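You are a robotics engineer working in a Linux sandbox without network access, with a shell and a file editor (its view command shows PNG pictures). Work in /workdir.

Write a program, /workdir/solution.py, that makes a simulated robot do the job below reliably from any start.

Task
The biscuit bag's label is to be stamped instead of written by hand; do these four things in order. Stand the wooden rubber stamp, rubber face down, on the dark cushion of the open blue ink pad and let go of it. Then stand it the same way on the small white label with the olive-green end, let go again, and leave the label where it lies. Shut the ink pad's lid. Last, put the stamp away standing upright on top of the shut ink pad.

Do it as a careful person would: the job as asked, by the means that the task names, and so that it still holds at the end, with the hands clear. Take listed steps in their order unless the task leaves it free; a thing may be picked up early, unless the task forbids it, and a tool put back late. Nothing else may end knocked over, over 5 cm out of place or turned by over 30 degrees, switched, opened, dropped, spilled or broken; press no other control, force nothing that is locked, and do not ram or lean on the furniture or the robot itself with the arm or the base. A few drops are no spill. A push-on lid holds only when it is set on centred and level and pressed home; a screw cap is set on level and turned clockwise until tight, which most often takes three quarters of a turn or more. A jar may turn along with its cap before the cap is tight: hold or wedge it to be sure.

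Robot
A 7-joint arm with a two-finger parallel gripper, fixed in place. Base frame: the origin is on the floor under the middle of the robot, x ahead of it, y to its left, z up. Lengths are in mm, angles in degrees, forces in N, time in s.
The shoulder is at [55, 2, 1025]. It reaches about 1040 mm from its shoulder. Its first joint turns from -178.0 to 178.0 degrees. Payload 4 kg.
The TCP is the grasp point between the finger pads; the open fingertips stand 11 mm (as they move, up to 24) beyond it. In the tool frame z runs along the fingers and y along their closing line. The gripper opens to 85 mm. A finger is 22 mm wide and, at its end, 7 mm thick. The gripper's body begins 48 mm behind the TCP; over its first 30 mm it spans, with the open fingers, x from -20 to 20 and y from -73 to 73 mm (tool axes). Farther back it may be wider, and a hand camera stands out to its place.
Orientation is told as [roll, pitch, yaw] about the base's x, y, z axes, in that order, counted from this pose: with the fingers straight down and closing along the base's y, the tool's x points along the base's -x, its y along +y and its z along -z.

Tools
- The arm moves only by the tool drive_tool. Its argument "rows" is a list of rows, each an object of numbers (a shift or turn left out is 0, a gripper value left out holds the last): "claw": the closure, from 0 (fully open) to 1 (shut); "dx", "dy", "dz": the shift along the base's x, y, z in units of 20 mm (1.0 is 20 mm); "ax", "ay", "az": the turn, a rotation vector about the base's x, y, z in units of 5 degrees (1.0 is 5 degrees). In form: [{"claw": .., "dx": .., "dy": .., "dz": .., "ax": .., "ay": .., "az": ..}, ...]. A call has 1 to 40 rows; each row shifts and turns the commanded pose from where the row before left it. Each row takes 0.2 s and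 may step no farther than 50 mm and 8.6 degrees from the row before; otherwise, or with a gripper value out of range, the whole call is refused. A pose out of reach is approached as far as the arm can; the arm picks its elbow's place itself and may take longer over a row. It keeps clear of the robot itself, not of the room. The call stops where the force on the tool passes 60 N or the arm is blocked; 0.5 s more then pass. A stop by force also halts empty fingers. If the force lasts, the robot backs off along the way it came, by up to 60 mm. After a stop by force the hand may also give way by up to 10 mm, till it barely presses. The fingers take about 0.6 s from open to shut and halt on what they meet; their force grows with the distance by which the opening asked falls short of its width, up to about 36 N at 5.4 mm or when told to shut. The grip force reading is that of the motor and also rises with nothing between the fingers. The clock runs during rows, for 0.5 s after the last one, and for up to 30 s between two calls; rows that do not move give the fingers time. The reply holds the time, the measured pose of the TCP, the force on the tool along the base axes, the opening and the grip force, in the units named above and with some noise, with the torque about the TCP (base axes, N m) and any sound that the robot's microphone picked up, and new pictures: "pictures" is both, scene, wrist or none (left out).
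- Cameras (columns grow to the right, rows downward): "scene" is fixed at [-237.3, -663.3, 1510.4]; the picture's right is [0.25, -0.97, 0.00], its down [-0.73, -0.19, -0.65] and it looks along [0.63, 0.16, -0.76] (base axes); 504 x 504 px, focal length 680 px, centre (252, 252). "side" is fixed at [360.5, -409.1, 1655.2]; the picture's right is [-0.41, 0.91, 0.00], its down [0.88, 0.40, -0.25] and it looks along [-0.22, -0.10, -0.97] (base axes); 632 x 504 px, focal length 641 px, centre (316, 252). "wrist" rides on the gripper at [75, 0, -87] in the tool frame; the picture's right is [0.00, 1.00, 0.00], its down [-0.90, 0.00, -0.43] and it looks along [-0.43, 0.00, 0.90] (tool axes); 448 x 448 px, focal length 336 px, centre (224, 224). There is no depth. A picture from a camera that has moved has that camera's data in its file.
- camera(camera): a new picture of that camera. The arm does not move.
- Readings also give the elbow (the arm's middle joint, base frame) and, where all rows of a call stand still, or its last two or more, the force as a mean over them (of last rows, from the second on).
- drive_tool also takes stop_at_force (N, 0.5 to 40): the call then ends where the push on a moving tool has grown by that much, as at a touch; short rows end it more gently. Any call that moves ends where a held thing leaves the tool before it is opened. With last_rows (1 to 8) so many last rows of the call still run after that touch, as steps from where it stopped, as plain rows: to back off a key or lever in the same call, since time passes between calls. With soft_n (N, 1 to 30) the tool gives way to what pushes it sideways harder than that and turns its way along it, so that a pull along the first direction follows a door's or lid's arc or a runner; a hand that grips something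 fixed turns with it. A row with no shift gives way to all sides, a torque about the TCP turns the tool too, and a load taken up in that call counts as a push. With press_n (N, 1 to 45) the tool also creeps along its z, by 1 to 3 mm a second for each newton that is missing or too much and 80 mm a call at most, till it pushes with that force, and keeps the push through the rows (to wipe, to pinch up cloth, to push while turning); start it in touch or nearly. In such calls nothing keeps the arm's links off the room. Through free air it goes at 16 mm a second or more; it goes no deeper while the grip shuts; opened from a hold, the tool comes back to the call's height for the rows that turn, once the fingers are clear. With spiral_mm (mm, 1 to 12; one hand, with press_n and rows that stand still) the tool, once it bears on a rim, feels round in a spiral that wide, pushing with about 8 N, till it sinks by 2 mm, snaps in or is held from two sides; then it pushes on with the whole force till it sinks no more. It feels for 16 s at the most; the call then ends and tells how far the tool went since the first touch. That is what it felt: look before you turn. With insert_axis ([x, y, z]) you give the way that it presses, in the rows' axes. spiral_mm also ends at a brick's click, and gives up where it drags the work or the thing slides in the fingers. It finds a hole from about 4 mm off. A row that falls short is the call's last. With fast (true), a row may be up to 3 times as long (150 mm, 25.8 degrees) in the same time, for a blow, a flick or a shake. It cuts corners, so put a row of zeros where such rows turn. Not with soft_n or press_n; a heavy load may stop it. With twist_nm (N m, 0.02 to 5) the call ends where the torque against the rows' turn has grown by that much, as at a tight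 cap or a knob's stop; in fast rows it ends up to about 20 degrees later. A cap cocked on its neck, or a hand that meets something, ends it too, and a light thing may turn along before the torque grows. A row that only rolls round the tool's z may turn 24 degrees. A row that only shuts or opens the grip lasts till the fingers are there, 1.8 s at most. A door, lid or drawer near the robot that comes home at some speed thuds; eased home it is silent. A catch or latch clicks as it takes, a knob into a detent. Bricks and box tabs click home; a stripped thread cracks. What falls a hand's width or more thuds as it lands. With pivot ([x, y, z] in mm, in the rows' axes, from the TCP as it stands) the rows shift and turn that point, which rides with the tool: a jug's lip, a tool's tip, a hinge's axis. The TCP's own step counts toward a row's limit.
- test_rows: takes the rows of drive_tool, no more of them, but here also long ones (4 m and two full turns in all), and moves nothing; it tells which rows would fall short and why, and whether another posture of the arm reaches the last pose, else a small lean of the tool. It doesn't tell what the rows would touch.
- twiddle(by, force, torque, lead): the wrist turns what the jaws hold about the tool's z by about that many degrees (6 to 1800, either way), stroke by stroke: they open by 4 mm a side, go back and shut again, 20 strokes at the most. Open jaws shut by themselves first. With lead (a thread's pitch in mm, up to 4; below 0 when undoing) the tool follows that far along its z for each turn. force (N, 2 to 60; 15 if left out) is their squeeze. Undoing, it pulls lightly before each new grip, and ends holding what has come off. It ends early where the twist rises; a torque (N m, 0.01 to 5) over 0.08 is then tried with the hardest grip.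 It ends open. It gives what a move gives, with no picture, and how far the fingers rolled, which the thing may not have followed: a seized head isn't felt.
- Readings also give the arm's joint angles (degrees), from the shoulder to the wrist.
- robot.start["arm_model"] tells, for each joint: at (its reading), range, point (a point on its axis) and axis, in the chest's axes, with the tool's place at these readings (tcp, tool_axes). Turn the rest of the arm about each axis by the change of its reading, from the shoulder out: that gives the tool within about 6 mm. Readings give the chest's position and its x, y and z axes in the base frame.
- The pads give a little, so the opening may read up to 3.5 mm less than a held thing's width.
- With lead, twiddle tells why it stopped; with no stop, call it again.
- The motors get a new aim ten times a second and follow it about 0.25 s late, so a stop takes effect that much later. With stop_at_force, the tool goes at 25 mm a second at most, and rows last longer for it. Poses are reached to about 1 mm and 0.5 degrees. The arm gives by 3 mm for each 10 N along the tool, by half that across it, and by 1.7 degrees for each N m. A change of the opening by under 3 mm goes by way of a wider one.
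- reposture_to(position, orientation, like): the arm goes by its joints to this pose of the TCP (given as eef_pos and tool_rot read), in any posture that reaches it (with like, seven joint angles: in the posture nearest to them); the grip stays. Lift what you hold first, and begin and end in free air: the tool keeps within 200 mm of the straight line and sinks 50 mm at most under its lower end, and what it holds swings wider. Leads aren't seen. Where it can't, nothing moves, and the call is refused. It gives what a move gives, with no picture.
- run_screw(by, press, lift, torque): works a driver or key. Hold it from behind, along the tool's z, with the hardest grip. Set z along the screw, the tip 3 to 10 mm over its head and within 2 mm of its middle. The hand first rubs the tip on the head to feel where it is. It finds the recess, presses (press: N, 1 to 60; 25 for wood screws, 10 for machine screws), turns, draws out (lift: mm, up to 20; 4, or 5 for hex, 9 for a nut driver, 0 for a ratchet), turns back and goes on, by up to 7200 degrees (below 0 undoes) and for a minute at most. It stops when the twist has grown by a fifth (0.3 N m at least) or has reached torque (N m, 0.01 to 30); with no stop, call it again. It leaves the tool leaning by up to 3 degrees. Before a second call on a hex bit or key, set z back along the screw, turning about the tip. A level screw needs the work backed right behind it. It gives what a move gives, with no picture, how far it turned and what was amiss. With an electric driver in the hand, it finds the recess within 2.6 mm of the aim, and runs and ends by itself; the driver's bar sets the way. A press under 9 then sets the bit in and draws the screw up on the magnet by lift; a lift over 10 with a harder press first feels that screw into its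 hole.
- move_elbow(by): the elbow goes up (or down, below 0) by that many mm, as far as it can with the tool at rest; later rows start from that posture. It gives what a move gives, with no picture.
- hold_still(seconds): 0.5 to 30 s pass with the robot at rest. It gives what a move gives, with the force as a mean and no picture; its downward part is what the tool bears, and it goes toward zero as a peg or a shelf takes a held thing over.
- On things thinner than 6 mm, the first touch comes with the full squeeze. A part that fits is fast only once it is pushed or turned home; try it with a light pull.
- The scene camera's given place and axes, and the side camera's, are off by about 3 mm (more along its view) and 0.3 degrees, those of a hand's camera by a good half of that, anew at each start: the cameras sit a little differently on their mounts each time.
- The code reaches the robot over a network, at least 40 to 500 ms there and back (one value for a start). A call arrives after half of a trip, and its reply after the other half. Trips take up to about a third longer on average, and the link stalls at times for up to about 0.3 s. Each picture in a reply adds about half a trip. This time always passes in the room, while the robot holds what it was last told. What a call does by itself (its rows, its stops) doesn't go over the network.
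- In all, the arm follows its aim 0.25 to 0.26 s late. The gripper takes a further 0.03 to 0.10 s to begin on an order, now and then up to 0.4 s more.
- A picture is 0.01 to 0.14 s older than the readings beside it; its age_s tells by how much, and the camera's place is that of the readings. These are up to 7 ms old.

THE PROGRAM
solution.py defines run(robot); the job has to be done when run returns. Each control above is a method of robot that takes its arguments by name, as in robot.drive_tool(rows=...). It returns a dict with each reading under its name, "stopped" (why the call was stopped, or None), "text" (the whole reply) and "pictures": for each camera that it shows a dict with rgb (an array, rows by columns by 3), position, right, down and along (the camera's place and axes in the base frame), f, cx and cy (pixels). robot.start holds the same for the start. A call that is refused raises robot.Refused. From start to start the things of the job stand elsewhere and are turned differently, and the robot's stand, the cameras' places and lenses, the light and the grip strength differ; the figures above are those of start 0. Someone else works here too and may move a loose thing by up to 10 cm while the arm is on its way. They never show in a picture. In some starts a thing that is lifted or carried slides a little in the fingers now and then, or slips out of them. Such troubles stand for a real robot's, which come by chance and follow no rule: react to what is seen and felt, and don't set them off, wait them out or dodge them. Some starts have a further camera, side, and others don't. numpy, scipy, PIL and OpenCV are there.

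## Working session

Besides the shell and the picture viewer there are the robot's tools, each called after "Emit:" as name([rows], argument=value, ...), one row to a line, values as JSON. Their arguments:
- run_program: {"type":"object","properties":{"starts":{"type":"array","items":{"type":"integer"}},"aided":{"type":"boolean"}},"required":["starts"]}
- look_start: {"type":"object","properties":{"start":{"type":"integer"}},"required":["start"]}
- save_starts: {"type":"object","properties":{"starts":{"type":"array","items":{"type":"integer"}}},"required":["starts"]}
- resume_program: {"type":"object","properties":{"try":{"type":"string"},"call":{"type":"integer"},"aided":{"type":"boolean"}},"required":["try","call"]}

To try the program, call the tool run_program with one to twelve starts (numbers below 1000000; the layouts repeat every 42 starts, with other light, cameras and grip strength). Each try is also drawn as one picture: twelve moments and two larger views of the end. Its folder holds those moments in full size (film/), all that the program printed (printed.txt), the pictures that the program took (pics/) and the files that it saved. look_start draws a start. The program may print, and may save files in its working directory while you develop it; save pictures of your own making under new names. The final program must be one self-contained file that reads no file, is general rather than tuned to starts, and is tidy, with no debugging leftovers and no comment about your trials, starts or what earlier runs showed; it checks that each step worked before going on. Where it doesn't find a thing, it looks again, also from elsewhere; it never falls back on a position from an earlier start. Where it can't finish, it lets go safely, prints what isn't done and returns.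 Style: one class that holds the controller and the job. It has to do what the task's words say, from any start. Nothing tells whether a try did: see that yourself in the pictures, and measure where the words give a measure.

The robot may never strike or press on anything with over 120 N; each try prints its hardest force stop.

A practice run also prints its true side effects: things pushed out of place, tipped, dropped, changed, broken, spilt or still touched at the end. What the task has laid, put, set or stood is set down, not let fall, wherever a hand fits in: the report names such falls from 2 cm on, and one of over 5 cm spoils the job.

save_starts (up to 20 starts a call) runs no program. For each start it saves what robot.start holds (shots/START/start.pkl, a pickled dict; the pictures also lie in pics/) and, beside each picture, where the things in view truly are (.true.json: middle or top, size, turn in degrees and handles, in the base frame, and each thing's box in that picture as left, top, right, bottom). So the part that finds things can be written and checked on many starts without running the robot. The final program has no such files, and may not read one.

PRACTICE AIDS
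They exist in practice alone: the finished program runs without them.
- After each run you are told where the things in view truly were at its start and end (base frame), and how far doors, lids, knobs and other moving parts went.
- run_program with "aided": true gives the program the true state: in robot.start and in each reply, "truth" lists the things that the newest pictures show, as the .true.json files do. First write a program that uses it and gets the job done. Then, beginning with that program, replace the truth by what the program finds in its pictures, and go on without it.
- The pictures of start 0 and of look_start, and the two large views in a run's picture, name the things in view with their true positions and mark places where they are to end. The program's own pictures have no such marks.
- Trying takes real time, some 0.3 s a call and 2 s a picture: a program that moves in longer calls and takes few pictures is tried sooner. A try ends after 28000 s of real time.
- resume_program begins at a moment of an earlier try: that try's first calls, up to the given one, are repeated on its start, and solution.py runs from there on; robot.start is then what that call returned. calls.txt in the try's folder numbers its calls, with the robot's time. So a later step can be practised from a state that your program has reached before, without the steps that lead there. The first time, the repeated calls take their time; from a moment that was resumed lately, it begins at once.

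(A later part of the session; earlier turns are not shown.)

```bash
cd /workdir; ls; ls dev; wc -l dev/main.py; sed -n 1,420p dev/main.py
```

```text
__pycache__
dev
pics
runs
shots
solution.py
start0
a.png
b.png
base.py
build.sh
c.png
crops.py
dims.py
e1.py
ed.py
ev.py
hand.py
handm.py
harness.py
inject.py
lg.sh
main.py
main_v10.py
mapview.py
mont.py
o1.txt
o2.txt
ov.py
rp.py
sheet.png
sheet.py
stats.py
summ.py
t1.py
t2.py
t3.py
t4.py
t5.py
t6.py
t7.py
t8.py
t9.py
1317 dev/main.py
"""Ink the rubber stamp, stand it on the label, shut the ink pad and put the stamp away on it.

Things are found by fitting their known shapes to colour outlines in the pictures. The same
pictures carve out the free space over the table, through which the moves are planned.
Poses are 4 x 4 matrices in the base frame; lengths are in mm and angles in degrees.
"""
import itertools
from types import SimpleNamespace

import cv2
import numpy as np
from scipy import ndimage, sparse
from scipy.optimize import least_squares, minimize
from scipy.sparse.csgraph import dijkstra
from scipy.spatial.transform import Rotation

UP = np.array([0.0, 0.0, 1.0])
DOWNWARD = np.diag([1.0, -1.0, -1.0, 1.0])  # fingers down, hand camera toward +x
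READING_ZERO = np.diag([-1.0, 1.0, -1.0])  # tool axes at which tool_rot reads zero

KNOB = np.array([0.0, 0.0, 61.0])  # from the middle of the rubber face
KNOB_RADIUS = 15.7
BLOCK = (30.8, 13.8, 18.0)  # half length, half width, height
PAD = (55.0, 35.0, 8.0)  # half length, half width, height of the tray
CUSHION = (50.0, 30.0, 14.0)
HINGE = np.array([0.0, 36.3, 8.0])
LID_LENGTH, LID_THICKNESS = 71.3, 7.5
LABEL = (23.0, 9.3)  # half length, half width
OLIVE_END = -9.5  # the label is olive up to here along its length

FULL_OPENING, OPENING, GRIPPED = 85.0, 58.0, 31.0
STAND_OFF = 60.0  # the hand comes and goes this far along its fingers
HOVER = 24.0  # the stamp is carried this far above what it leaves and arrives on
CELL, MAP_HEIGHT = 5.0, 150.0
LEANS = [(pitch, side) for pitch in (-30, -15, 0, 12, 24, 33, 41, 48) for side in (-12, 0, 12)]
HEADING_STEP = 10
HEADINGS = np.arange(0, 360, HEADING_STEP)
NUDGE = 160.0  # a thing that someone has moved lies within this of where it was seen
ATTEMPTS = 8


def wrap(angle, period=360.0):
    return (angle + period / 2) % period - period / 2


def unit(vector):
    return vector / (np.linalg.norm(vector, axis=-1, keepdims=True) + 1e-9)


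def bearing(vector):
    return np.degrees(np.arctan2(vector[..., 1], vector[..., 0]))


def shift(offset):
    pose = np.eye(4)
    pose[:3, 3] = offset
    return pose


def turn(x=0.0, y=0.0, z=0.0):
    """The turn by a rotation vector."""
    pose = np.eye(4)
    pose[:3, :3] = cv2.Rodrigues(np.radians([x, y, z]))[0]
    return pose


def turn_between(start, end):
    return Rotation.from_matrix(end[:3, :3] @ start[:3, :3].T).as_rotvec(degrees=True)


def moved(pose, points):
    """Points carried by one pose or by a stack of poses."""
    if np.ndim(points) == 1:
        return pose[..., :3, :3] @ points + pose[..., :3, 3]
    return points @ np.swapaxes(pose[..., :3, :3], -1, -2) + pose[..., None, :3, 3]


def grid(*axes):
    return np.array(list(itertools.product(*axes)), float)


def filled(corners, spacing):
    """Points on the faces of the box that spans the corners."""
    low, high = corners.min(0), corners.max(0)
    points = grid(*(np.linspace(a, b, int(np.ceil((b - a) / spacing)) + 1)
                    for a, b in zip(low, high)))
    return points[((points == low) | (points == high)).any(1)]


def ring(radius, height):
    angles = np.radians(np.arange(0, 360, 15))
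    return np.c_[radius * np.cos(angles), radius * np.sin(angles), np.full(len(angles), height)]


def disc(radius):
    return cv2.getStructuringElement(cv2.MORPH_ELLIPSE, (2 * int(round(radius)) + 1,) * 2)


def grown(mask, radius):
    return cv2.dilate(mask.astype(np.uint8), disc(radius)) > 0


class StampJob:
    """The controller and the job. A step that cannot be done raises RuntimeError."""

    def __init__(self, robot):
        self.robot = robot
        self.reading = robot.start
        self.command = self.tool_pose()
        model = robot.start["arm_model"]
        joints = np.array(model["point"])
        self.shoulder = joints[1] + robot.start["chest position"]
        self.upper_arm = np.linalg.norm(joints[3] - joints[1])
        self.forearm = np.linalg.norm(joints[5] - joints[3])
        self.hand_length = np.linalg.norm(np.array(model["tcp"]) - joints[5])
        self.views = {}  # the newest view of each camera
        self.uncarved = []  # views not yet entered in the map
        self.map = None
        self.squint = 0.0  # how far the hand camera's given place is off along the closing line
        self.table = self.command[2, 3] - 220  # a first guess, until the ink pad gives its height
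        self.table_measured = False
        self.pad = self.lid = None  # pose of the tray, angle of its lid
        self.label = None
        self.stamp = None  # its pose while it is not held
        self.held = None  # its pose in the tool frame while it is held
        self.gripped = None  # and that pose as the fingers closed
        self.take_in(robot.start)
        eye = self.views["wrist"]
        self.eye = shift(eye.origin)  # the hand camera in the tool frame
        self.eye[:3, :3] = eye.axes.T
        self.eye = np.linalg.inv(self.command) @ self.eye
        self.attitudes = np.array([[turn(z=heading) @ turn(x=side, y=-pitch) @ DOWNWARD
                                    for pitch, side in LEANS] for heading in HEADINGS])

    # ------------------------------------------------------------------ shapes

    @staticmethod
    def hand_boxes(opening):
        """Boxes round the fingers, their links, the palm, the cameras and the wrist."""
        half = opening / 2
        tip = np.sqrt(57.0 ** 2 - (half - 4.8) ** 2) - 32.8
        boxes = []
        for side in (-1, 1):
            boxes += [grid((-11, 11), (side * half, side * (half + 8)), (tip - 38, tip)),
                      grid((-15, 15), (side * half, side * (half + 18)), (tip - 55, tip - 37)),
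                      grid((-20, 20), (side * half, side * (half + 33)), (-70, tip - 48)),
                      grid((-20, 20), (side * 6, side * max(half + 33, 58)), (-100, -62))]
        return boxes + [grid((-38, 38), (-42, 42), (-140, -78)),
                        grid((-60, -38), (-20, 20), (-120, -80)),
                        grid((62, 108), (-17, 17), (-122, -80)),
                        grid((38, 90), (-47, 47), (-170, -130)),
                        grid((-45, 45), (-45, 45), (-230, -140))]

    def hand_points(self, opening, spacing=16.0):
        return np.vstack([filled(box, spacing) for box in self.hand_boxes(opening)])

    @staticmethod
    def stamp_points(spacing):
        length, width, height = BLOCK
        return np.vstack([
            filled(grid((-length, length), (-width, width), (0, height)), spacing),
            filled(grid((-8, 8), (-8, 8), (height, 45)), spacing),
            filled(grid((-14, 14), (-14, 14), (45, KNOB[2] + KNOB_RADIUS)), spacing)])

    @staticmethod
    def stamp_parts(pose, view):
        """The convex parts that make up the stamp's wooden outline in this view."""
        length, width, top = BLOCK
        bottom, edge = 3.5, 1.5
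        ends, sides = (edge - length, length - edge), (edge - width, width - edge)
        block = np.vstack([grid((-length, length), sides, (bottom + edge, top - edge)),
                           grid(ends, (-width, width), (bottom + edge, top - edge)),
                           grid(ends, sides, (bottom, top))])
        waist = ring(6.6, 34.5)
        centre = moved(pose, KNOB)
        sight = view.origin - centre
        across = unit(np.cross(sight, view.axes[0]))
        radius = KNOB_RADIUS / np.sqrt(1 - min(KNOB_RADIUS ** 2 / (sight @ sight), 0.5))
        rim = centre + ring(radius, 0)[:, :2] @ [across, np.cross(unit(sight), across)]
        return [moved(pose, block), moved(pose, np.vstack([ring(8.5, top), waist])),
                np.vstack([moved(pose, waist), rim])]

    @staticmethod
    def pad_boxes(pose, lid):
        """The tray, the cushion and the lid, each as a pose and a box."""
        tray, cushion = (grid((-x, x), (-y, y), (0, z)) for x, y, z in (PAD, CUSHION))
        cover = grid((-PAD[0], PAD[0]), (-LID_LENGTH, PAD[1] - HINGE[1]), (0, LID_THICKNESS))
        return [(pose, tray), (pose, cushion), (pose @ shift(HINGE) @ turn(x=-lid), cover)]

    def pad_parts(self, pose, lid):
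        return [moved(place, box) for place, box in self.pad_boxes(pose, lid)]

    # ---------------------------------------------------------------- pictures

    def take_in(self, reply):
        if "eef_pos" in reply:
            self.reading = reply
        for name, picture in (reply.get("pictures") or {}).items():
            self.views[name] = self.make_view(name, picture)
            self.uncarved.append(self.views[name])

    def make_view(self, name, picture):
        """A picture as colour measures that depend little on the light, with its camera."""
        rgb = cv2.GaussianBlur(picture["rgb"].astype(np.float32), (0, 0), 0.7) + 5
        value = rgb.mean(2)
        bright = value >= np.median(value)
        red, blue = (np.log(rgb[..., channel] / rgb[..., 1]) for channel in (0, 2))
        red, blue = red - np.median(red[bright]), blue - np.median(blue[bright])
        view = SimpleNamespace(
            name=name, shape=value.shape, origin=np.array(picture["position"], float),
            axes=np.array([picture["right"], picture["down"], picture["along"]], float),
            f=picture["f"], centre=np.array([picture["cx"], picture["cy"]]) - 0.5,
            value=value / np.percentile(value, 75), red=red, yellow=red / 2 - blue,
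            hue=red / 2 + blue,
            wood=np.minimum(np.minimum(red - blue, 4 * red), -2.4 * blue - 1.2 * red + 0.2) - 0.3,
            blue=np.minimum(blue - red, 1.5 * blue) - 0.22)
        if name == "wrist":
            view.origin -= self.squint * self.tool_pose()[:3, 1]
        view.warmth = rgb[..., 1] * (np.exp(red) - np.exp(blue))  # mixes evenly across an edge
        view.robot = self.robot_mask(view)
        view.cushion = (view.blue > 0) & (-red < 0.27 * blue)
        view.dark = (view.value < 0.3) & (view.blue < 0) & (view.wood < 0)
        return view

    def robot_mask(self, view):
        """Where the robot's own body stands in the view."""
        tool = self.tool_pose()
        parts = [moved(tool, box) for box in self.hand_boxes(max(self.reading["width"], 0.0))]
        if view.name == "wrist":
            return grown(self.silhouette(view, parts[:9]), 5)
        joints = [self.shoulder - 280 * UP, self.shoulder, np.array(self.reading["elbow"]),
                  moved(tool, -self.hand_length * UP), moved(tool, -170 * UP)]
        ball = 68 * unit(grid(*[(-1, 0, 1)] * 3))
        parts += [np.vstack([a + ball, b + ball]) for a, b in zip(joints, joints[1:])]
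        return grown(self.silhouette(view, parts), 4)

    @staticmethod
    def project(view, points):
        local = (points - view.origin) @ view.axes.T
        return view.centre + view.f * local[..., :2] / np.maximum(local[..., 2:], 1.0)

    @staticmethod
    def sight_line(view, pixel):
        """The way through a pixel, scaled to a unit step in depth."""
        return np.append((pixel - view.centre) / view.f, 1.0) @ view.axes

    def on_level(self, view, pixel, height):
        """Where the pixel's line of sight meets a level, if that is near the robot."""
        way = self.sight_line(view, pixel)
        if way[2] > -0.1 or view.origin[2] < height + 20:
            return None
        point = view.origin + way * (height - view.origin[2]) / way[2]
        return point if np.linalg.norm(point - self.shoulder) < 1200 else None

    @staticmethod
    def scale(view, point):
        """Pixels to the mm at a point."""
        return view.f / max((point - view.origin) @ view.axes[2], 20.0)

    def silhouette(self, view, parts):
        mask = np.zeros(view.shape, np.uint8)
        for part in parts:
            corners = np.clip(self.project(view, part), -8000, 8000)
            cv2.fillConvexPoly(mask, cv2.convexHull(np.round(corners).astype(np.int32)), 1)
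        return mask > 0

    def distance_outside(self, view, parts, pixels):
        """How far pixels lie outside the outline of the convex parts."""
        distances = []
        for part in parts:
            corners = self.project(view, part)
            hull = corners[cv2.convexHull(corners.astype(np.float32), returnPoints=False)[:, 0]]
            normals = unit(np.diff(hull, axis=0, append=hull[:1]))[:, ::-1] * [1, -1]
            distances.append((pixels @ normals.T - (normals * hull).sum(1)).max(1))
        return np.min(distances, 0)

    @staticmethod
    def patches(view, measure, least):
        """The patches of a colour as masks, the largest first."""
        mask = (measure > 0) & ~(view.robot & (view.value < 0.12))
        mask = cv2.morphologyEx(mask.astype(np.uint8), cv2.MORPH_OPEN, np.ones((2, 2))) > 0
        labels, count = ndimage.label(grown(mask, 4 if view.name == "wrist" else 1))
        sizes = np.bincount(labels[mask], minlength=count + 1)
        return [(labels == i) & (measure > 0) for i in np.argsort(-sizes)[:6] if sizes[i] >= least]

    @staticmethod
    def trace(view, measure, contrast, mask, covered):
        """A patch with the free, sharp stretches of its outline, or None if too little shows.
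        The outline is drawn to where the contrast falls most steeply."""
        field = np.where(grown(mask, 1), measure, -0.2).astype(np.float32)
        fine = cv2.resize(field, None, fx=3, fy=3, interpolation=cv2.INTER_LINEAR) > 0
        fine = cv2.morphologyEx(fine.astype(np.uint8), cv2.MORPH_CLOSE, disc(4))
        contours, _ = cv2.findContours(fine, cv2.RETR_EXTERNAL, cv2.CHAIN_APPROX_NONE)
        if not contours:
            return None
        pixels = (np.vstack(contours)[:, 0] - 1) / 3
        along = np.vstack([np.roll(line, 6, 0) - np.roll(line, -6, 0) for line in contours])[:, 0]
        outward, reach = unit(along[:, ::-1] * [1, -1]), np.arange(-3.5, 3.6, 0.5)
        across = pixels + reach[:, None, None] * outward
        profile = ndimage.map_coordinates(contrast, across.T[::-1], order=1, mode="nearest")
        fall = np.maximum(-np.gradient(profile, axis=1), 0.01)
        pixels = pixels + np.average(0 * fall + reach, 1, fall ** 3)[:, None] * outward
        unsure = grown(covered, 2)
        unsure[:2] = unsure[-2:] = unsure[:, :2] = unsure[:, -2:] = True
        free = ~ndimage.map_coordinates(unsure, pixels.T[::-1], order=0, mode="nearest")
        pixels = pixels[free & (fall.max(1) > 0.3 * np.percentile(fall.max(1), 75))]
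        if len(pixels) < 45:
            return None
        solid = cv2.drawContours(np.zeros_like(fine), contours, -1, 1, cv2.FILLED)[1::3, 1::3] > 0
        core = solid & (measure >= 0.5 * np.percentile(measure[mask], 70))  # not a tinted shadow
        return SimpleNamespace(view=view, mask=solid, core=core, clear=~covered, cushion=None,
                               pixels=pixels[::max(2, len(pixels) // 250)],
                               middle=np.argwhere(core).mean(0)[::-1])

    def overlap(self, patch, parts):
        """From 0 to 1, how well a shape and a patch agree where nothing covers them."""
        shape = self.silhouette(patch.view, parts) & patch.clear
        core = patch.core & patch.clear
        agreed = np.count_nonzero(shape & patch.mask)
        if patch.cushion is not None:
            _, cushion, lid = parts
            expected = self.silhouette(patch.view, [cushion[1::2]])
            if (patch.view.origin - lid[0]) @ (lid[1] - lid[0]) > 0:  # the lid's outside shows
                expected &= ~self.silhouette(patch.view, [lid])
            agreed -= 0.4 * np.count_nonzero(expected & ~patch.cushion & core)
            agreed -= 0.1 * np.count_nonzero(~expected & patch.cushion & core)
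        return agreed / max(np.count_nonzero(shape | core), 1)

    def shown(self, patch, parts):
        """The share of a shape that lies in the picture with nothing in front of it."""
        points = np.vstack([(part[:, None] + part[None]).reshape(-1, 3)[::5] / 2 for part in parts])
        column, row = np.round(self.project(patch.view, points)).T
        return ndimage.map_coordinates(patch.clear.astype(np.uint8), [row, column], order=0).mean()

    def fit(self, patch, parts_of, guess, spread):
        """Fit a shape's numbers to a patch. Stray outline counts little, least inside it."""
        guess, spread = np.array(guess, float), np.array(spread, float)

        def misfit(numbers, give):
            outside = self.distance_outside(patch.view, parts_of(numbers), patch.pixels) / give
            inward = -np.sqrt(np.log1p(outside ** 2))
            outward = 1.5 * np.sqrt(np.log1p(outside ** 2 / 2.25))
            return np.r_[give * np.where(outside < 0, inward, outward),
                         3 * (numbers - guess) / spread]

        numbers = guess
        for give in (6.0, 1.0):
            numbers = numbers + least_squares(
                lambda step: misfit(numbers + step - 10, give), np.full(len(guess), 10.0),
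                diff_step=1e-3, max_nfev=15, ftol=1e-3).x - 10
        return self.overlap(patch, parts_of(numbers)), numbers

    def best_fit(self, patch, parts_of, guesses, spread, keep):
        """Centre each guess, whose first two numbers are x and y, and fit the likeliest ones."""
        ranked = []
        for guess in guesses:
            guess = np.array(guess, float)
            parts = parts_of(guess)
            shape = self.silhouette(patch.view, parts) & patch.clear
            if shape.any():
                moments = cv2.moments(shape.astype(np.uint8))
                middle = np.array([moments["m10"], moments["m01"]]) / moments["m00"]
                level = np.vstack(parts)[:, 2].mean()
                ends = [self.on_level(patch.view, p, level) for p in (middle, patch.middle)]
                if all(end is not None for end in ends):
                    guess[:2] += (ends[1] - ends[0])[:2]
                    ranked.append((self.overlap(patch, parts_of(guess)), guess))
        ranked.sort(key=lambda entry: -entry[0])
        fits = [self.fit(patch, parts_of, guess, spread)
                for score, guess in ranked[:keep] if score > 0.35]
        return max(fits, key=lambda entry: entry[0], default=(0.0, None))

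    # ---------------------------------------------------------- finding things

    def pad_cover(self, view):
        """What may hide the pad's outline: the robot, the stamp and dark things."""
        cover = view.robot | grown(view.wood > 0, 3)
        stamp = self.stamp if self.held is None else self.tool_pose() @ self.held
        if stamp is not None:
            cover |= grown(self.silhouette(view, self.stamp_parts(stamp, view)), 5)
        solid = cv2.morphologyEx(view.dark.astype(np.uint8), cv2.MORPH_OPEN, disc(4))
        return cover | (solid > 0)

    def spot_pad(self, view):
        """Each ink pad that the view may show. Where it still lies as known, only that one."""
        def parts_of(numbers):
            x, y, z, yaw, lid = numbers
            return self.pad_parts(shift((x, y, z)) @ turn(z=yaw), max(lid, -2))

        def patch_of(mask):
            patch = self.trace(view, view.blue, -view.warmth, mask, cover)
            if patch is not None:
                patch.cushion = view.cushion
            return patch

        def sighting(patch, score, numbers):
            return SimpleNamespace(score=score, shown=self.shown(patch, parts_of(numbers)),
                                   pose=shift(numbers[:3]) @ turn(z=numbers[3]),
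                                   lid=max(numbers[4], 0.0))

        found, cover, masks = [], self.pad_cover(view), self.patches(view, view.blue, 120)
        spread = (200, 200, 0.05 if self.table_measured else 50, 90, 3 if self.lid is None else 20)
        if self.pad is not None:
            known = (*self.pad[:2, 3], self.table, bearing(self.pad[:3, 0]), self.lid)
            outline = self.silhouette(view, parts_of(known))
            pieces = [mask for mask in masks if outline[mask].mean() > 0.2]
            patch = patch_of(np.any(pieces, 0)) if pieces else None
            if patch is not None:
                found.append(sighting(patch, *self.fit(patch, parts_of, known, spread)))
                if found[0].score > 0.88:
                    return found
        for patch in filter(None, map(patch_of, masks[:3])):
            place = self.on_level(view, patch.middle, self.table + 20)
            if place is None or np.count_nonzero(patch.mask) < 1500 * self.scale(view, place) ** 2:
                continue
            lids = (115,) if self.lid is None else (0, 50, 85, 115)
            guesses = [(*place[:2], self.table, yaw, lid)
                       for yaw in range(0, 360, 15) for lid in lids]
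            score, numbers = self.best_fit(patch, parts_of, guesses, spread, 4)
            if numbers is not None:
```

```bash
cd /workdir; sed -n 420,880p dev/main.py
```

```text
            if numbers is not None:
                found.append(sighting(patch, score, numbers))
                if self.pad is not None:  # a change has to show plainly
                    found[-1].score -= 0.02 + 0.3 * max(0.7 - found[-1].shown, 0)
        return [entry for entry in found if entry.score > 0.65]

    def level_under(self, point):
        """The height of what a thing rests on at this place."""
        if self.pad is not None:
            x, y, _ = np.abs(moved(np.linalg.inv(self.pad), point))
            if x < PAD[0] and y < PAD[1]:
                return self.table + (CUSHION[2] if self.lid > 45 else HINGE[2] + LID_THICKNESS)
        return self.table

    def stamp_patch(self, view, mask):
        solid = cv2.morphologyEx(view.dark.astype(np.uint8), cv2.MORPH_OPEN, disc(6)) > 0
        cover = view.robot if view.name == "wrist" else (view.robot | solid) & ~grown(mask, 2)
        return self.trace(view, view.wood, view.warmth, mask, cover)

    def spot_stamp(self, view):
        """Each stamp that the view may show, standing or fallen over, with a score."""
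        rests = [np.eye(4), shift((0, 40, 14.5)) @ turn(x=89), shift((-40, 0, 30)) @ turn(y=104)]
        found = []
        for mask in self.patches(view, view.wood, 60):
            patch = self.stamp_patch(view, mask)
            place = patch and self.on_level(view, patch.middle, self.table + 30)
            if place is None:
                continue
            area = np.count_nonzero(mask) / self.scale(view, place) ** 2
            hue = np.median(view.red[mask] / (view.yellow - view.red / 2)[mask])
            if not (500 < area < 5000 and 0.5 < hue < 1.0):  # biscuits are yellower
                continue
            fits, levels = [], {self.level_under(point) for point in place + ring(35, 0)}
            for rest, level in itertools.product(rests, levels):
                def pose_of(numbers):
                    return shift((*numbers[:2], level)) @ turn(z=numbers[2]) @ rest

                standing = rest is rests[0]
                if not standing and any(score > 0.93 for score, _ in fits):
                    break
                guesses = [(*place[:2], yaw) for yaw in range(0, 180 if standing else 360, 20)]
                score, numbers = self.best_fit(
                    patch, lambda n: self.stamp_parts(pose_of(n), view), guesses, (99, 99, 99), 2)
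                if numbers is not None:
                    afloat = self.level_under(np.append(numbers[:2], level)) != level
                    fits.append((score + 0.02 * standing - 0.1 * afloat, pose_of(numbers)))
            score, pose = max(fits, key=lambda entry: entry[0], default=(0.0, None))
            if view.name == "wrist" and score > 0.5:  # it may lean a little, or rest on something
                score, pose = self.fit_loose(patch, pose, (15, 15, 0.3), (2, 2, 10))
                if score < 0.88:
                    loose = self.fit_loose(patch, pose, (15, 15, 15), (25, 25, 25))
                    score, pose = loose if loose[0] > score + 0.05 else (score, pose)
            if score > (0.75 if view.name == "wrist" else 0.6):
                shown = self.shown(patch, self.stamp_parts(pose, view))
                found.append(SimpleNamespace(score=score, shown=shown, pose=pose))
        return found

    def fit_loose(self, patch, pose, slide, swing):
        """Fit the stamp with its knob free to shift and its body free to turn about the knob."""
        centre = moved(pose, KNOB)

        def pose_of(numbers):
            return shift(centre + numbers[:3]) @ turn(*numbers[3:]) @ shift(-centre) @ pose

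        score, numbers = self.fit(patch, lambda n: self.stamp_parts(pose_of(n), patch.view),
                                  np.zeros(6), slide + swing)
        return score, pose_of(numbers)

    def see_held(self):
        """Measure in the newest hand picture how far the stamp has slid or swung in the fingers."""
        view, tool = self.views["wrist"], self.tool_pose()
        near = grown(self.silhouette(view, self.stamp_parts(tool @ self.held, view)), 6)
        masks = [mask for mask in self.patches(view, view.wood, 150) if (mask & near).any()]
        patch = self.stamp_patch(view, np.any(masks, 0)) if masks else None
        if patch is None:
            return
        pose = tool @ self.gripped
        centre = moved(pose, KNOB)
        score, best = self.fit_loose(patch, pose, (1.5, 1.5, 2), (3, 3, 3))
        guesses = [tool @ self.held, *(shift(-drop * UP) @ pose for drop in (8, 16, 26))]
        guesses += [shift(centre) @ turn(*(axis * angle)) @ shift(-centre) @ pose
                    for angle in (-25, 25, -55, 55) for axis in (tool[:3, 1], pose[:3, 2])]
        for guess in guesses:
            if score < 0.92:
                other = self.fit_loose(patch, guess, (4, 4, 4), (12, 12, 12))
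                if other[0] > score + 0.03:
                    score, best = other
        if score > 0.7:
            self.held = np.linalg.inv(tool) @ best

    def spot_label(self, view):
        """Each label that the view may show, matched as a pattern of yellowness on the table."""
        spots = grid(np.arange(-31, 32, 1.5), np.arange(-17, 18, 1.5), [0])
        cover = view.robot | grown(view.dark | (view.blue > 0) | (view.wood > -0.1), 2)
        if self.held is not None:
            parts = self.stamp_parts(self.tool_pose() @ self.held, view)
            cover |= grown(self.silhouette(view, parts), 5)
        clear = (~cover).astype(np.float32)
        middle = self.on_level(view, view.centre, self.table)
        size = self.scale(view, middle) if middle is not None else 1.0

        def smooth(width):
            return (cv2.GaussianBlur(view.yellow * clear, (0, 0), width)
                    / (cv2.GaussianBlur(clear, (0, 0), width) + 0.05))

        response = (smooth(2.5 * size) - smooth(16 * size)) * clear
        peaks = np.argwhere((response == ndimage.maximum_filter(response, int(24 * size) + 1))
                            & (response > 0.035))
        places = [self.on_level(view, peak[::-1], self.table)
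                  for peak in sorted(peaks, key=lambda peak: -response[tuple(peak)])]
        found = []
        for place in [place for place in places if place is not None][:10]:
            blur = max(0.8, 0.9 / self.scale(view, place))

            def band(along, low, high):
                return (np.tanh((along - low) / blur) - np.tanh((along - high) / blur)) / 2

            pattern = band(spots[:, 1], -LABEL[1], LABEL[1]) * (
                0.09 * band(spots[:, 0], -LABEL[0], LABEL[0])
                + 0.14 * band(spots[:, 0], -LABEL[0], OLIVE_END))

            def pose_of(numbers):
                return shift((*numbers[:2], self.table)) @ turn(z=numbers[2])

            def match(numbers):
                at = self.project(view, moved(pose_of(numbers), spots))[:, ::-1].T
                weight = ndimage.map_coordinates(clear, at, order=1) + 1e-6
                seen = ndimage.map_coordinates(view.yellow, at, order=1)
                shown = np.average(weight, weights=pattern > 0.04)
                (own, both), (_, other) = np.cov(pattern, seen, aweights=weight) + 1e-9
                gain = both / own
                return (both / np.sqrt(own * other) - max(0.7 - shown, 0)
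                        - max(0.6 - gain, 0) - max(gain - 1.6, 0))

            from_olive = np.array([(LABEL[0] - OLIVE_END) / 2, 0, 0])
            guess = max((np.append((place + moved(turn(z=yaw), from_olive))[:2], yaw)
                         for yaw in range(0, 360, 15)), key=match)
            if match(guess) > 0.35:
                best = minimize(lambda numbers: -match(numbers), guess, method="Nelder-Mead",
                                options={"initial_simplex": guess + 3 * np.eye(4, 3),
                                         "xatol": 0.1, "fatol": 1e-3})
                if -best.fun > 0.85:
                    found.append(SimpleNamespace(score=-best.fun, shown=1.0, pose=pose_of(best.x)))
        return found

    def spot(self, thing, cameras):
        """What the newest pictures of these cameras may show of a thing, the likeliest first."""
        spotter = {"pad": self.spot_pad, "stamp": self.spot_stamp, "label": self.spot_label}[thing]
        found = [sighting for name in cameras if name in self.views
                 for sighting in spotter(self.views[name])]
        known = getattr(self, thing)
        for entry in found:
            entry.strayed = 0.0 if known is None else np.linalg.norm((entry.pose - known)[:2, 3])
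        return sorted(found, key=lambda entry: max(0.7 - entry.shown, 0) - entry.score
                      + 0.1 * (entry.strayed > NUDGE))

    def see(self, thing, shown=0.35):
        """Take a thing's pose from the newest hand picture, if that shows it well."""
        least = 0.9 if thing == "label" else 0.8
        for sighting in self.spot(thing, ["wrist"]):
            near = np.linalg.norm(sighting.pose[:3, 3] - self.views["wrist"].origin) < 480
            if near and sighting.shown >= shown and sighting.score > least:
                self.adopt(thing, sighting)
                return True
        return False

    def adopt(self, thing, sighting):
        setattr(self, thing, sighting.pose)
        if thing == "pad":
            self.lid = sighting.lid
            self.table, self.table_measured = sighting.pose[2, 3], True

    def has_moved(self, thing):
        """Ask the fixed cameras. If they show the thing elsewhere, that becomes its pose."""
        sightings = [entry for entry in self.spot(thing, self.fixed_pictures())
                     if entry.score > 0.8 and entry.shown > 0.5 and entry.strayed < NUDGE]
        if not sightings or any(entry.strayed < 20 for entry in sightings):
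            return False
        self.adopt(thing, sightings[0])
        return True

    def fixed_pictures(self):
        names = [name for name in self.views if name != "wrist"]
        for name in names:
            self.take_in(self.robot.camera(camera=name))
        return names

    def search_points(self, thing):
        """Places to look at, in rings round where the thing or the work was last seen."""
        known = [pose for pose in (getattr(self, thing), self.stamp, self.pad) if pose is not None]
        scene = self.views["scene"]
        middle = known[0][:3, 3] if known else self.on_level(scene, scene.centre, self.table)
        middle = np.append((self.command[:3, 3] if middle is None else middle)[:2], self.table)
        points = [middle] + [moved(shift(middle) @ turn(z=angle), np.array([radius, 0.0, 0.0]))
                             for radius, step in ((150, 90), (360, 45))
                             for angle in range(0, 360, step)]
        return [p for p in points if 330 < np.linalg.norm((p - self.shoulder)[:2]) < 950]

    def find(self, thing, fresh=False):
        """Find a thing in any picture, else search for it, and measure it from close by."""
        points, visited = self.search_points(thing), []
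        if fresh:
            self.fixed_pictures()
        for _ in range(len(points) + 6):
            leads = [sighting.pose for sighting in self.spot(thing, list(self.views))
                     if all(np.linalg.norm(sighting.pose[:2, 3] - p[:2]) > 40 for p in visited)]
            if leads:
                visited.append(leads[0][:3, 3])
                if not self.table_measured:
                    self.table = np.clip(leads[0][2, 3], self.table - 60, self.table + 60)
                self.look_at(leads[0][:3, 3], 330 if self.map is None else 280)
            elif points:
                self.look_at(points.pop(0), 400)
            else:
                break
            if self.see(thing, shown=0.85):
                return
            self.fixed_pictures()
        raise RuntimeError(f"the {thing} was not found")

    def look_at(self, point, distance, slant=(0.0, 0.0)):
        """Point the hand camera at a place, from as nearly the given slant as is easy."""
        poses = self.attitudes[:, [side == 0 for _, side in LEANS]].reshape(-1, 4, 4).copy()
        aim = moved(self.eye, distance * unit(np.array([0.0, -0.1, 1.0])))
        poses[:, :3, 3] = point - poses[:, :3, :3] @ aim
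        sights = unit(point - moved(poses, self.eye[:3, 3]))
        body = self.hand_points(FULL_OPENING)
        floor = self.table + (MAP_HEIGHT + 35 if self.table_measured else 200)
        if self.map is None:
            poses[:, :3, 3] -= sights * (np.maximum(floor - poses[:, 2, 3], 0)
                                         / -sights[:, 2])[:, None]
        cost = (self.strain(poses) + self.crowding(poses, body, 40) + self.effort(poses)
                + (np.linalg.norm(sights[:, :2] - slant, axis=1) / 0.25) ** 2)
        if np.isfinite(cost.min()) and self.travel(poses[cost.argmin()], FULL_OPENING):
            return
        self.take_in(self.robot.camera(camera="wrist"))

    # -------------------------------------------------------------- free space

    def open_map(self):
        places = np.array([moved(self.pad, HINGE / 2), self.stamp[:3, 3], self.label[:3, 3]])
        low = np.append(places.min(0)[:2] - 330, self.table + 2 * CELL)
        high = np.append(places.max(0)[:2] + 330, self.table + MAP_HEIGHT)
        shape = np.ceil((high - low) / CELL).astype(int)
        self.map = SimpleNamespace(low=low, shape=shape, distance=None, free=np.zeros(shape, bool),
                                   suspect=np.zeros(shape, bool), viewed=np.zeros(shape, bool))
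        self.map.inland = self.chart_table(places)

    def chart_table(self, places):
        """For each column of the map, how far it lies within the bare table top. That is told
        from the floor and from flat clutter by the hue round the pad, the stamp and the label."""
        size = self.map.shape[:2]
        spots = self.map.low + CELL * grid(range(size[0]), range(size[1]), [-2])
        apart = np.linalg.norm(spots[:, None] - places, axis=-1)
        near, votes = apart.min(1) < 90, np.zeros(len(spots))
        for view in self.uncarved:
            at = self.project(view, spots).T[::-1]
            plain = ndimage.map_coordinates(self.clutter_masks(view)[1], at, order=0)
            hue = ndimage.map_coordinates(cv2.GaussianBlur(view.hue, (0, 0), 2), at, order=0)
            if np.count_nonzero(plain & near) > 200:
                votes += plain * np.sign(hue - np.median(hue[plain & near]) + 0.06)
        bare = ((votes > 0) | (apart < (85, 42, 35)).any(1)).reshape(size)
        bare = ndimage.binary_closing(ndimage.binary_opening(bare), iterations=2)
        return CELL * (ndimage.distance_transform_edt(bare) - ndimage.distance_transform_edt(~bare))

    def edge_cost(self, points):
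        """A cost for bringing the stamp near the end of the bare table or past it."""
        cells = ((points - self.map.low)[..., :2] / CELL).T
        inland = ndimage.map_coordinates(self.map.inland, cells, order=1, mode="nearest")
        return np.minimum((np.maximum(75 - inland, 0) / 22) ** 2, 25)

    def clutter_masks(self, view):
        """The pixels that show dark, red or thin blue clutter, and those that show none."""
        middle = self.on_level(view, view.centre, self.table + 40)
        size = self.scale(view, middle) if middle is not None else 0.7
        slack = 3 if view.name == "wrist" else 5  # for the error in the camera's given place
        blue = cv2.morphologyEx((view.blue > 0).astype(np.uint8), cv2.MORPH_CLOSE, disc(2 * size))
        pad = cv2.morphologyEx(blue, cv2.MORPH_OPEN, disc(13 * size))
        known = grown(pad, 9 * size) | grown((view.wood > 0) & (view.red < 0.45), 6 * size)
        odd = ((view.dark | (view.blue > 0) | (view.red > 0.45)) & ~known & ~view.robot)
        odd = cv2.morphologyEx(odd.astype(np.uint8), cv2.MORPH_CLOSE, disc(5 * size))
        for contour in cv2.findContours(odd, cv2.RETR_EXTERNAL, cv2.CHAIN_APPROX_SIMPLE)[0]:
            if max(cv2.boundingRect(contour)[2:]) < 220 * size:
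                cv2.fillConvexPoly(odd, cv2.convexHull(contour), 1)
        odd = grown(odd, slack)
        return odd & ~view.robot, ~odd & ~known & ~view.robot

    def update_map(self):
        """Carve out what the new pictures see through. What is left and stands on the table
        is clutter; so is all that no camera has had in view."""
        room = self.map
        for view in self.uncarved:
            cells = np.argwhere(~room.free)
            column, row = np.round(self.project(view, room.low + CELL * cells)).astype(int).T
            inside = (row >= 0) & (row < view.shape[0]) & (column >= 0) & (column < view.shape[1])
            at, cells = (row[inside], column[inside]), tuple(cells[inside].T)
            odd, plain = self.clutter_masks(view)
            room.free[cells] = plain[at]
            room.suspect[cells] |= odd[at]
            room.viewed[cells] |= ~view.robot[at]
        self.uncarved = []
        taken = [(self.pad, grid(range(-64, 65, 3), range(-44, 86 if self.lid > 100 else 46, 3), [0]))]
        if self.stamp is not None:
            taken.append((self.stamp, grid(range(-36, 37, 3), range(-21, 22, 3), [0])))
        for pose, footprint in taken:  # where these stand there is no other clutter
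            cells = np.round((moved(pose, footprint) - room.low) / CELL).astype(int)
            room.free[tuple(np.clip(cells, 0, room.shape - 1)[:, :2].T)] = True
        solid = ~room.free & (room.suspect | ~room.viewed)
        solid[..., 0] = ndimage.binary_opening(solid[..., 0], np.ones((2, 2)))
        for layer in range(1, room.shape[2]):
            below = solid[..., layer - 1]
            solid[..., layer] &= ndimage.binary_dilation(below) if layer % 2 else below
        rind = solid & ~ndimage.binary_erosion(solid, border_value=1)  # most often still air
        room.distance = CELL * (ndimage.distance_transform_edt(~solid) + rind / 2)

    def clearance(self, points, skip=()):
        """How far points are from the table, the clutter, the ink pad and the resting stamp."""
        height = points[..., 2] - self.table
        if self.map is None:
            return height - MAP_HEIGHT
        if self.uncarved:
            self.update_map()
        cells = np.clip(np.round((points - self.map.low) / CELL), 0, self.map.shape - 1)
        gap = self.map.distance[tuple(np.moveaxis(cells.astype(np.int32), -1, 0))]
        gap = np.hypot(gap, np.maximum(height - MAP_HEIGHT, 0))
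        if "table" not in skip:
            gap = np.minimum(gap, height)
        boxes = [] if "pad" in skip else self.pad_boxes(self.pad, self.lid)
        if "stamp" not in skip and self.stamp is not None:
            length, width, top = BLOCK
            boxes += [(self.stamp, grid((-length, length), (-width, width), (0, top))),
                      (self.stamp, grid((-16, 16), (-16, 16), (top, KNOB[2] + KNOB_RADIUS)))]
        for pose, box in boxes:
            corners = moved(pose, box)
            near = ((points > corners.min(0) - 45) & (points < corners.max(0) + 45)).all(-1)
            local = moved(np.linalg.inv(pose), points[near])
            outside = np.maximum(np.maximum(box.min(0) - local, local - box.max(0)), 0)
            gap[near] = np.minimum(gap[near], np.linalg.norm(outside, axis=-1))
        return gap

    def crowding(self, poses, body, margin, skip=()):
        """A cost for coming within the margin of anything; infinite at a touch."""
        gap = self.clearance(moved(poses, body), skip).min(-1)
        cost = 8 * (np.maximum(margin - gap, 0) / margin) ** 2 + 20 * (gap < 4)
        return np.where(gap < 2, np.inf, cost)

    # ----------------------------------------------------------------- the arm

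    def tool_pose(self):
        pose = shift(self.reading["eef_pos"])
        angles = Rotation.from_euler("xyz", self.reading["tool_rot"], degrees=True)
        pose[:3, :3] = angles.as_matrix() @ READING_ZERO
        return pose

    def wrist_of(self, poses):
        return moved(poses, -self.hand_length * UP) - self.shoulder

    def roll_of(self, poses):
        """The hand's heading from its natural one, with the camera away from the robot."""
        across, along = poses[..., :3, 0], poses[..., :3, 2]
        level = across + (UP - along) * across[..., 2:] / (along[..., 2:] - 1)
        return wrap(bearing(level) - bearing(self.wrist_of(poses)))

    def present_roll(self):
        last_joint = self.reading["joint angles"][6]
        return last_joint + wrap(self.roll_of(self.command) - last_joint)

    def strain(self, poses):
        """A cost for nearing the arm's limits, with the elbow up; infinite beyond them."""
        wrist = self.wrist_of(poses)
        span = np.linalg.norm(wrist, axis=-1)
        way = unit(wrist)
        cosine = np.clip((self.forearm ** 2 + span ** 2 - self.upper_arm ** 2)
                         / (2 * self.forearm * span), -1, 1)[..., None]
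        forearm = way * cosine - unit(UP - way * way[..., 2:]) * np.sqrt(1 - cosine ** 2)
        along = poses[..., :3, 2]
        bend = np.degrees(np.arccos(np.clip((forearm * along).sum(-1), -1, 1)))
        hinge = unit(np.cross(along, forearm))
        twist = np.degrees(np.arccos(np.clip((hinge * poses[..., :3, 1]).sum(-1), -1, 1)))
        twist = np.maximum(twist, np.abs(self.roll_of(poses)))
        slack = self.upper_arm + self.forearm - span
        cost = sum(np.maximum(excess, 0) ** 2 for excess in (
            (55 - slack) / 30, (bend - 90) / 15, (28 - bend) / 12, (twist - 110) / 35))
        return np.where((slack < 12) | (span < 300) | (bend > 112) | (twist > 162), np.inf, cost)

    def effort(self, poses):
        """A small cost for rolling the hand far from where it is."""
        return np.abs(self.roll_of(poses) - self.present_roll()) / 250

    def sweep(self, start, goal, start_roll):
        """A function that gives the poses at fractions of the way, and the angle turned.
        The hand rolls the way that keeps its last joint off its stops."""
        bearings = [bearing(self.wrist_of(pose)) for pose in (start, goal)]
        headings = np.array([bearings[0] + start_roll, bearings[0] + self.roll_of(goal)
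                             + wrap(bearings[1] - bearings[0])])
        leans = np.array([turn_between(DOWNWARD, turn(z=-heading) @ pose)
                          for heading, pose in zip(headings, (start, goal))])

        def poses_at(fractions):
            return np.array([
                shift(mix @ [start[:3, 3], goal[:3, 3]]) @ turn(z=mix @ headings)
                @ turn(*(mix @ leans)) @ DOWNWARD for mix in np.c_[1 - fractions, fractions]])

        return poses_at, abs(headings[1] - headings[0]) + np.linalg.norm(leans[1] - leans[0])

    def straight(self, goal, step):
        poses_at, angle = self.sweep(self.command, goal, self.present_roll())
        length = np.linalg.norm(goal[:3, 3] - self.command[:3, 3])
        count = int(np.ceil(max(length / step, angle / 5, 1)))
        return poses_at(np.arange(1, count + 1) / count)

    def route(self, goal, body, carrying):
        """Poses that lead to the goal round or over all that is in the way, or None."""
        poses_at, angle = self.sweep(self.command, goal, self.present_roll())
        way = goal[:3, 3] - self.command[:3, 3]
        count = int(np.ceil(max(np.linalg.norm(way) / 20, angle / 10, 1)))
        line = poses_at(np.arange(count + 1) / count)
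        heading = bearing(way if np.hypot(*way[:2]) > 10 else self.wrist_of(goal))
        sideways, lifts = np.arange(-140, 141, 20), np.arange(0, 211, 14)
        offsets = moved(turn(z=heading), grid([0], sideways, lifts))
        gap, strain = np.zeros((2, count + 1, len(offsets)))
        for i, pose in enumerate(line):
            points = moved(pose, body)
            points = points[points[:, 2] < max(self.table + MAP_HEIGHT, points[:, 2].min()) + 40]
            gap[i] = self.clearance(points + offsets[:, None]).min(1)
            strain[i] = self.strain(np.array([shift(offset) @ pose for offset in offsets]))
        first = len(sideways) // 2 * len(lifts)
        last = first + count * len(offsets)
        least = min(8, gap.flat[first], gap.flat[last]) - 2
        margin = 30 if carrying else 40
        cost = (1 + 30 * (np.maximum(margin - gap, 0) / margin) ** 2 + np.minimum(strain, 30)
                + 1000 * (gap < least)).ravel()
        places = (line[:, None, :3, 3] + offsets).reshape(-1, 3)
        if carrying:
            cost += np.tile(offsets[:, 2] / 30, count + 1) + self.edge_cost(places)
        nodes = np.arange(len(cost)).reshape(count + 1, len(sideways), len(lifts))
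        around = np.pad(nodes, 1, constant_values=-1)
        pairs = np.hstack([[nodes.ravel(), np.roll(around, move, (0, 1, 2))[1:-1, 1:-1, 1:-1].ravel()]
                           for move in itertools.product((-1, 0), (-1, 0, 1), (-1, 0, 1))])
        a, b = pairs[:, (pairs[1] >= 0) & (pairs[0] != pairs[1])]
        lengths = np.hypot(np.linalg.norm(places[a] - places[b], axis=1),
                           (b // len(offsets) - a // len(offsets)) * 2 * angle / count) + 1
        graph = sparse.csr_matrix((lengths * (cost[a] + cost[b]), (a, b)), (len(cost),) * 2)
        before = dijkstra(graph, indices=first, return_predecessors=True)[1]
        path = [last]
        while path[-1] != first:
            path.append(before[path[-1]])
        path = np.array(path[::-1])
        if gap.flat[path].min() < least:
            return None
        marks = np.c_[path // len(offsets) / count, offsets[path % len(offsets)]]
        marks[1:-1] = (marks[:-2] + 2 * marks[1:-1] + marks[2:]) / 4
        steps = np.diff(marks, axis=0)
        pace, spin = (14, 5) if carrying else (28, 7)
        rows = np.r_[0, np.cumsum(np.maximum(
            np.linalg.norm(steps[:, :1] * way + steps[:, 1:], axis=1) / pace,
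            steps[:, 0] * angle / spin) + 1e-6)]
        speeds = np.r_[0.3, 0.65, np.ones(max(int(np.ceil(rows[-1])) - 1, 0)), 0.65, 0.3]
        ticks = np.cumsum(speeds) / speeds.sum() * rows[-1]
        marks = np.array([np.interp(ticks, rows, column) for column in marks.T]).T
        poses = poses_at(marks[:, 0])
```

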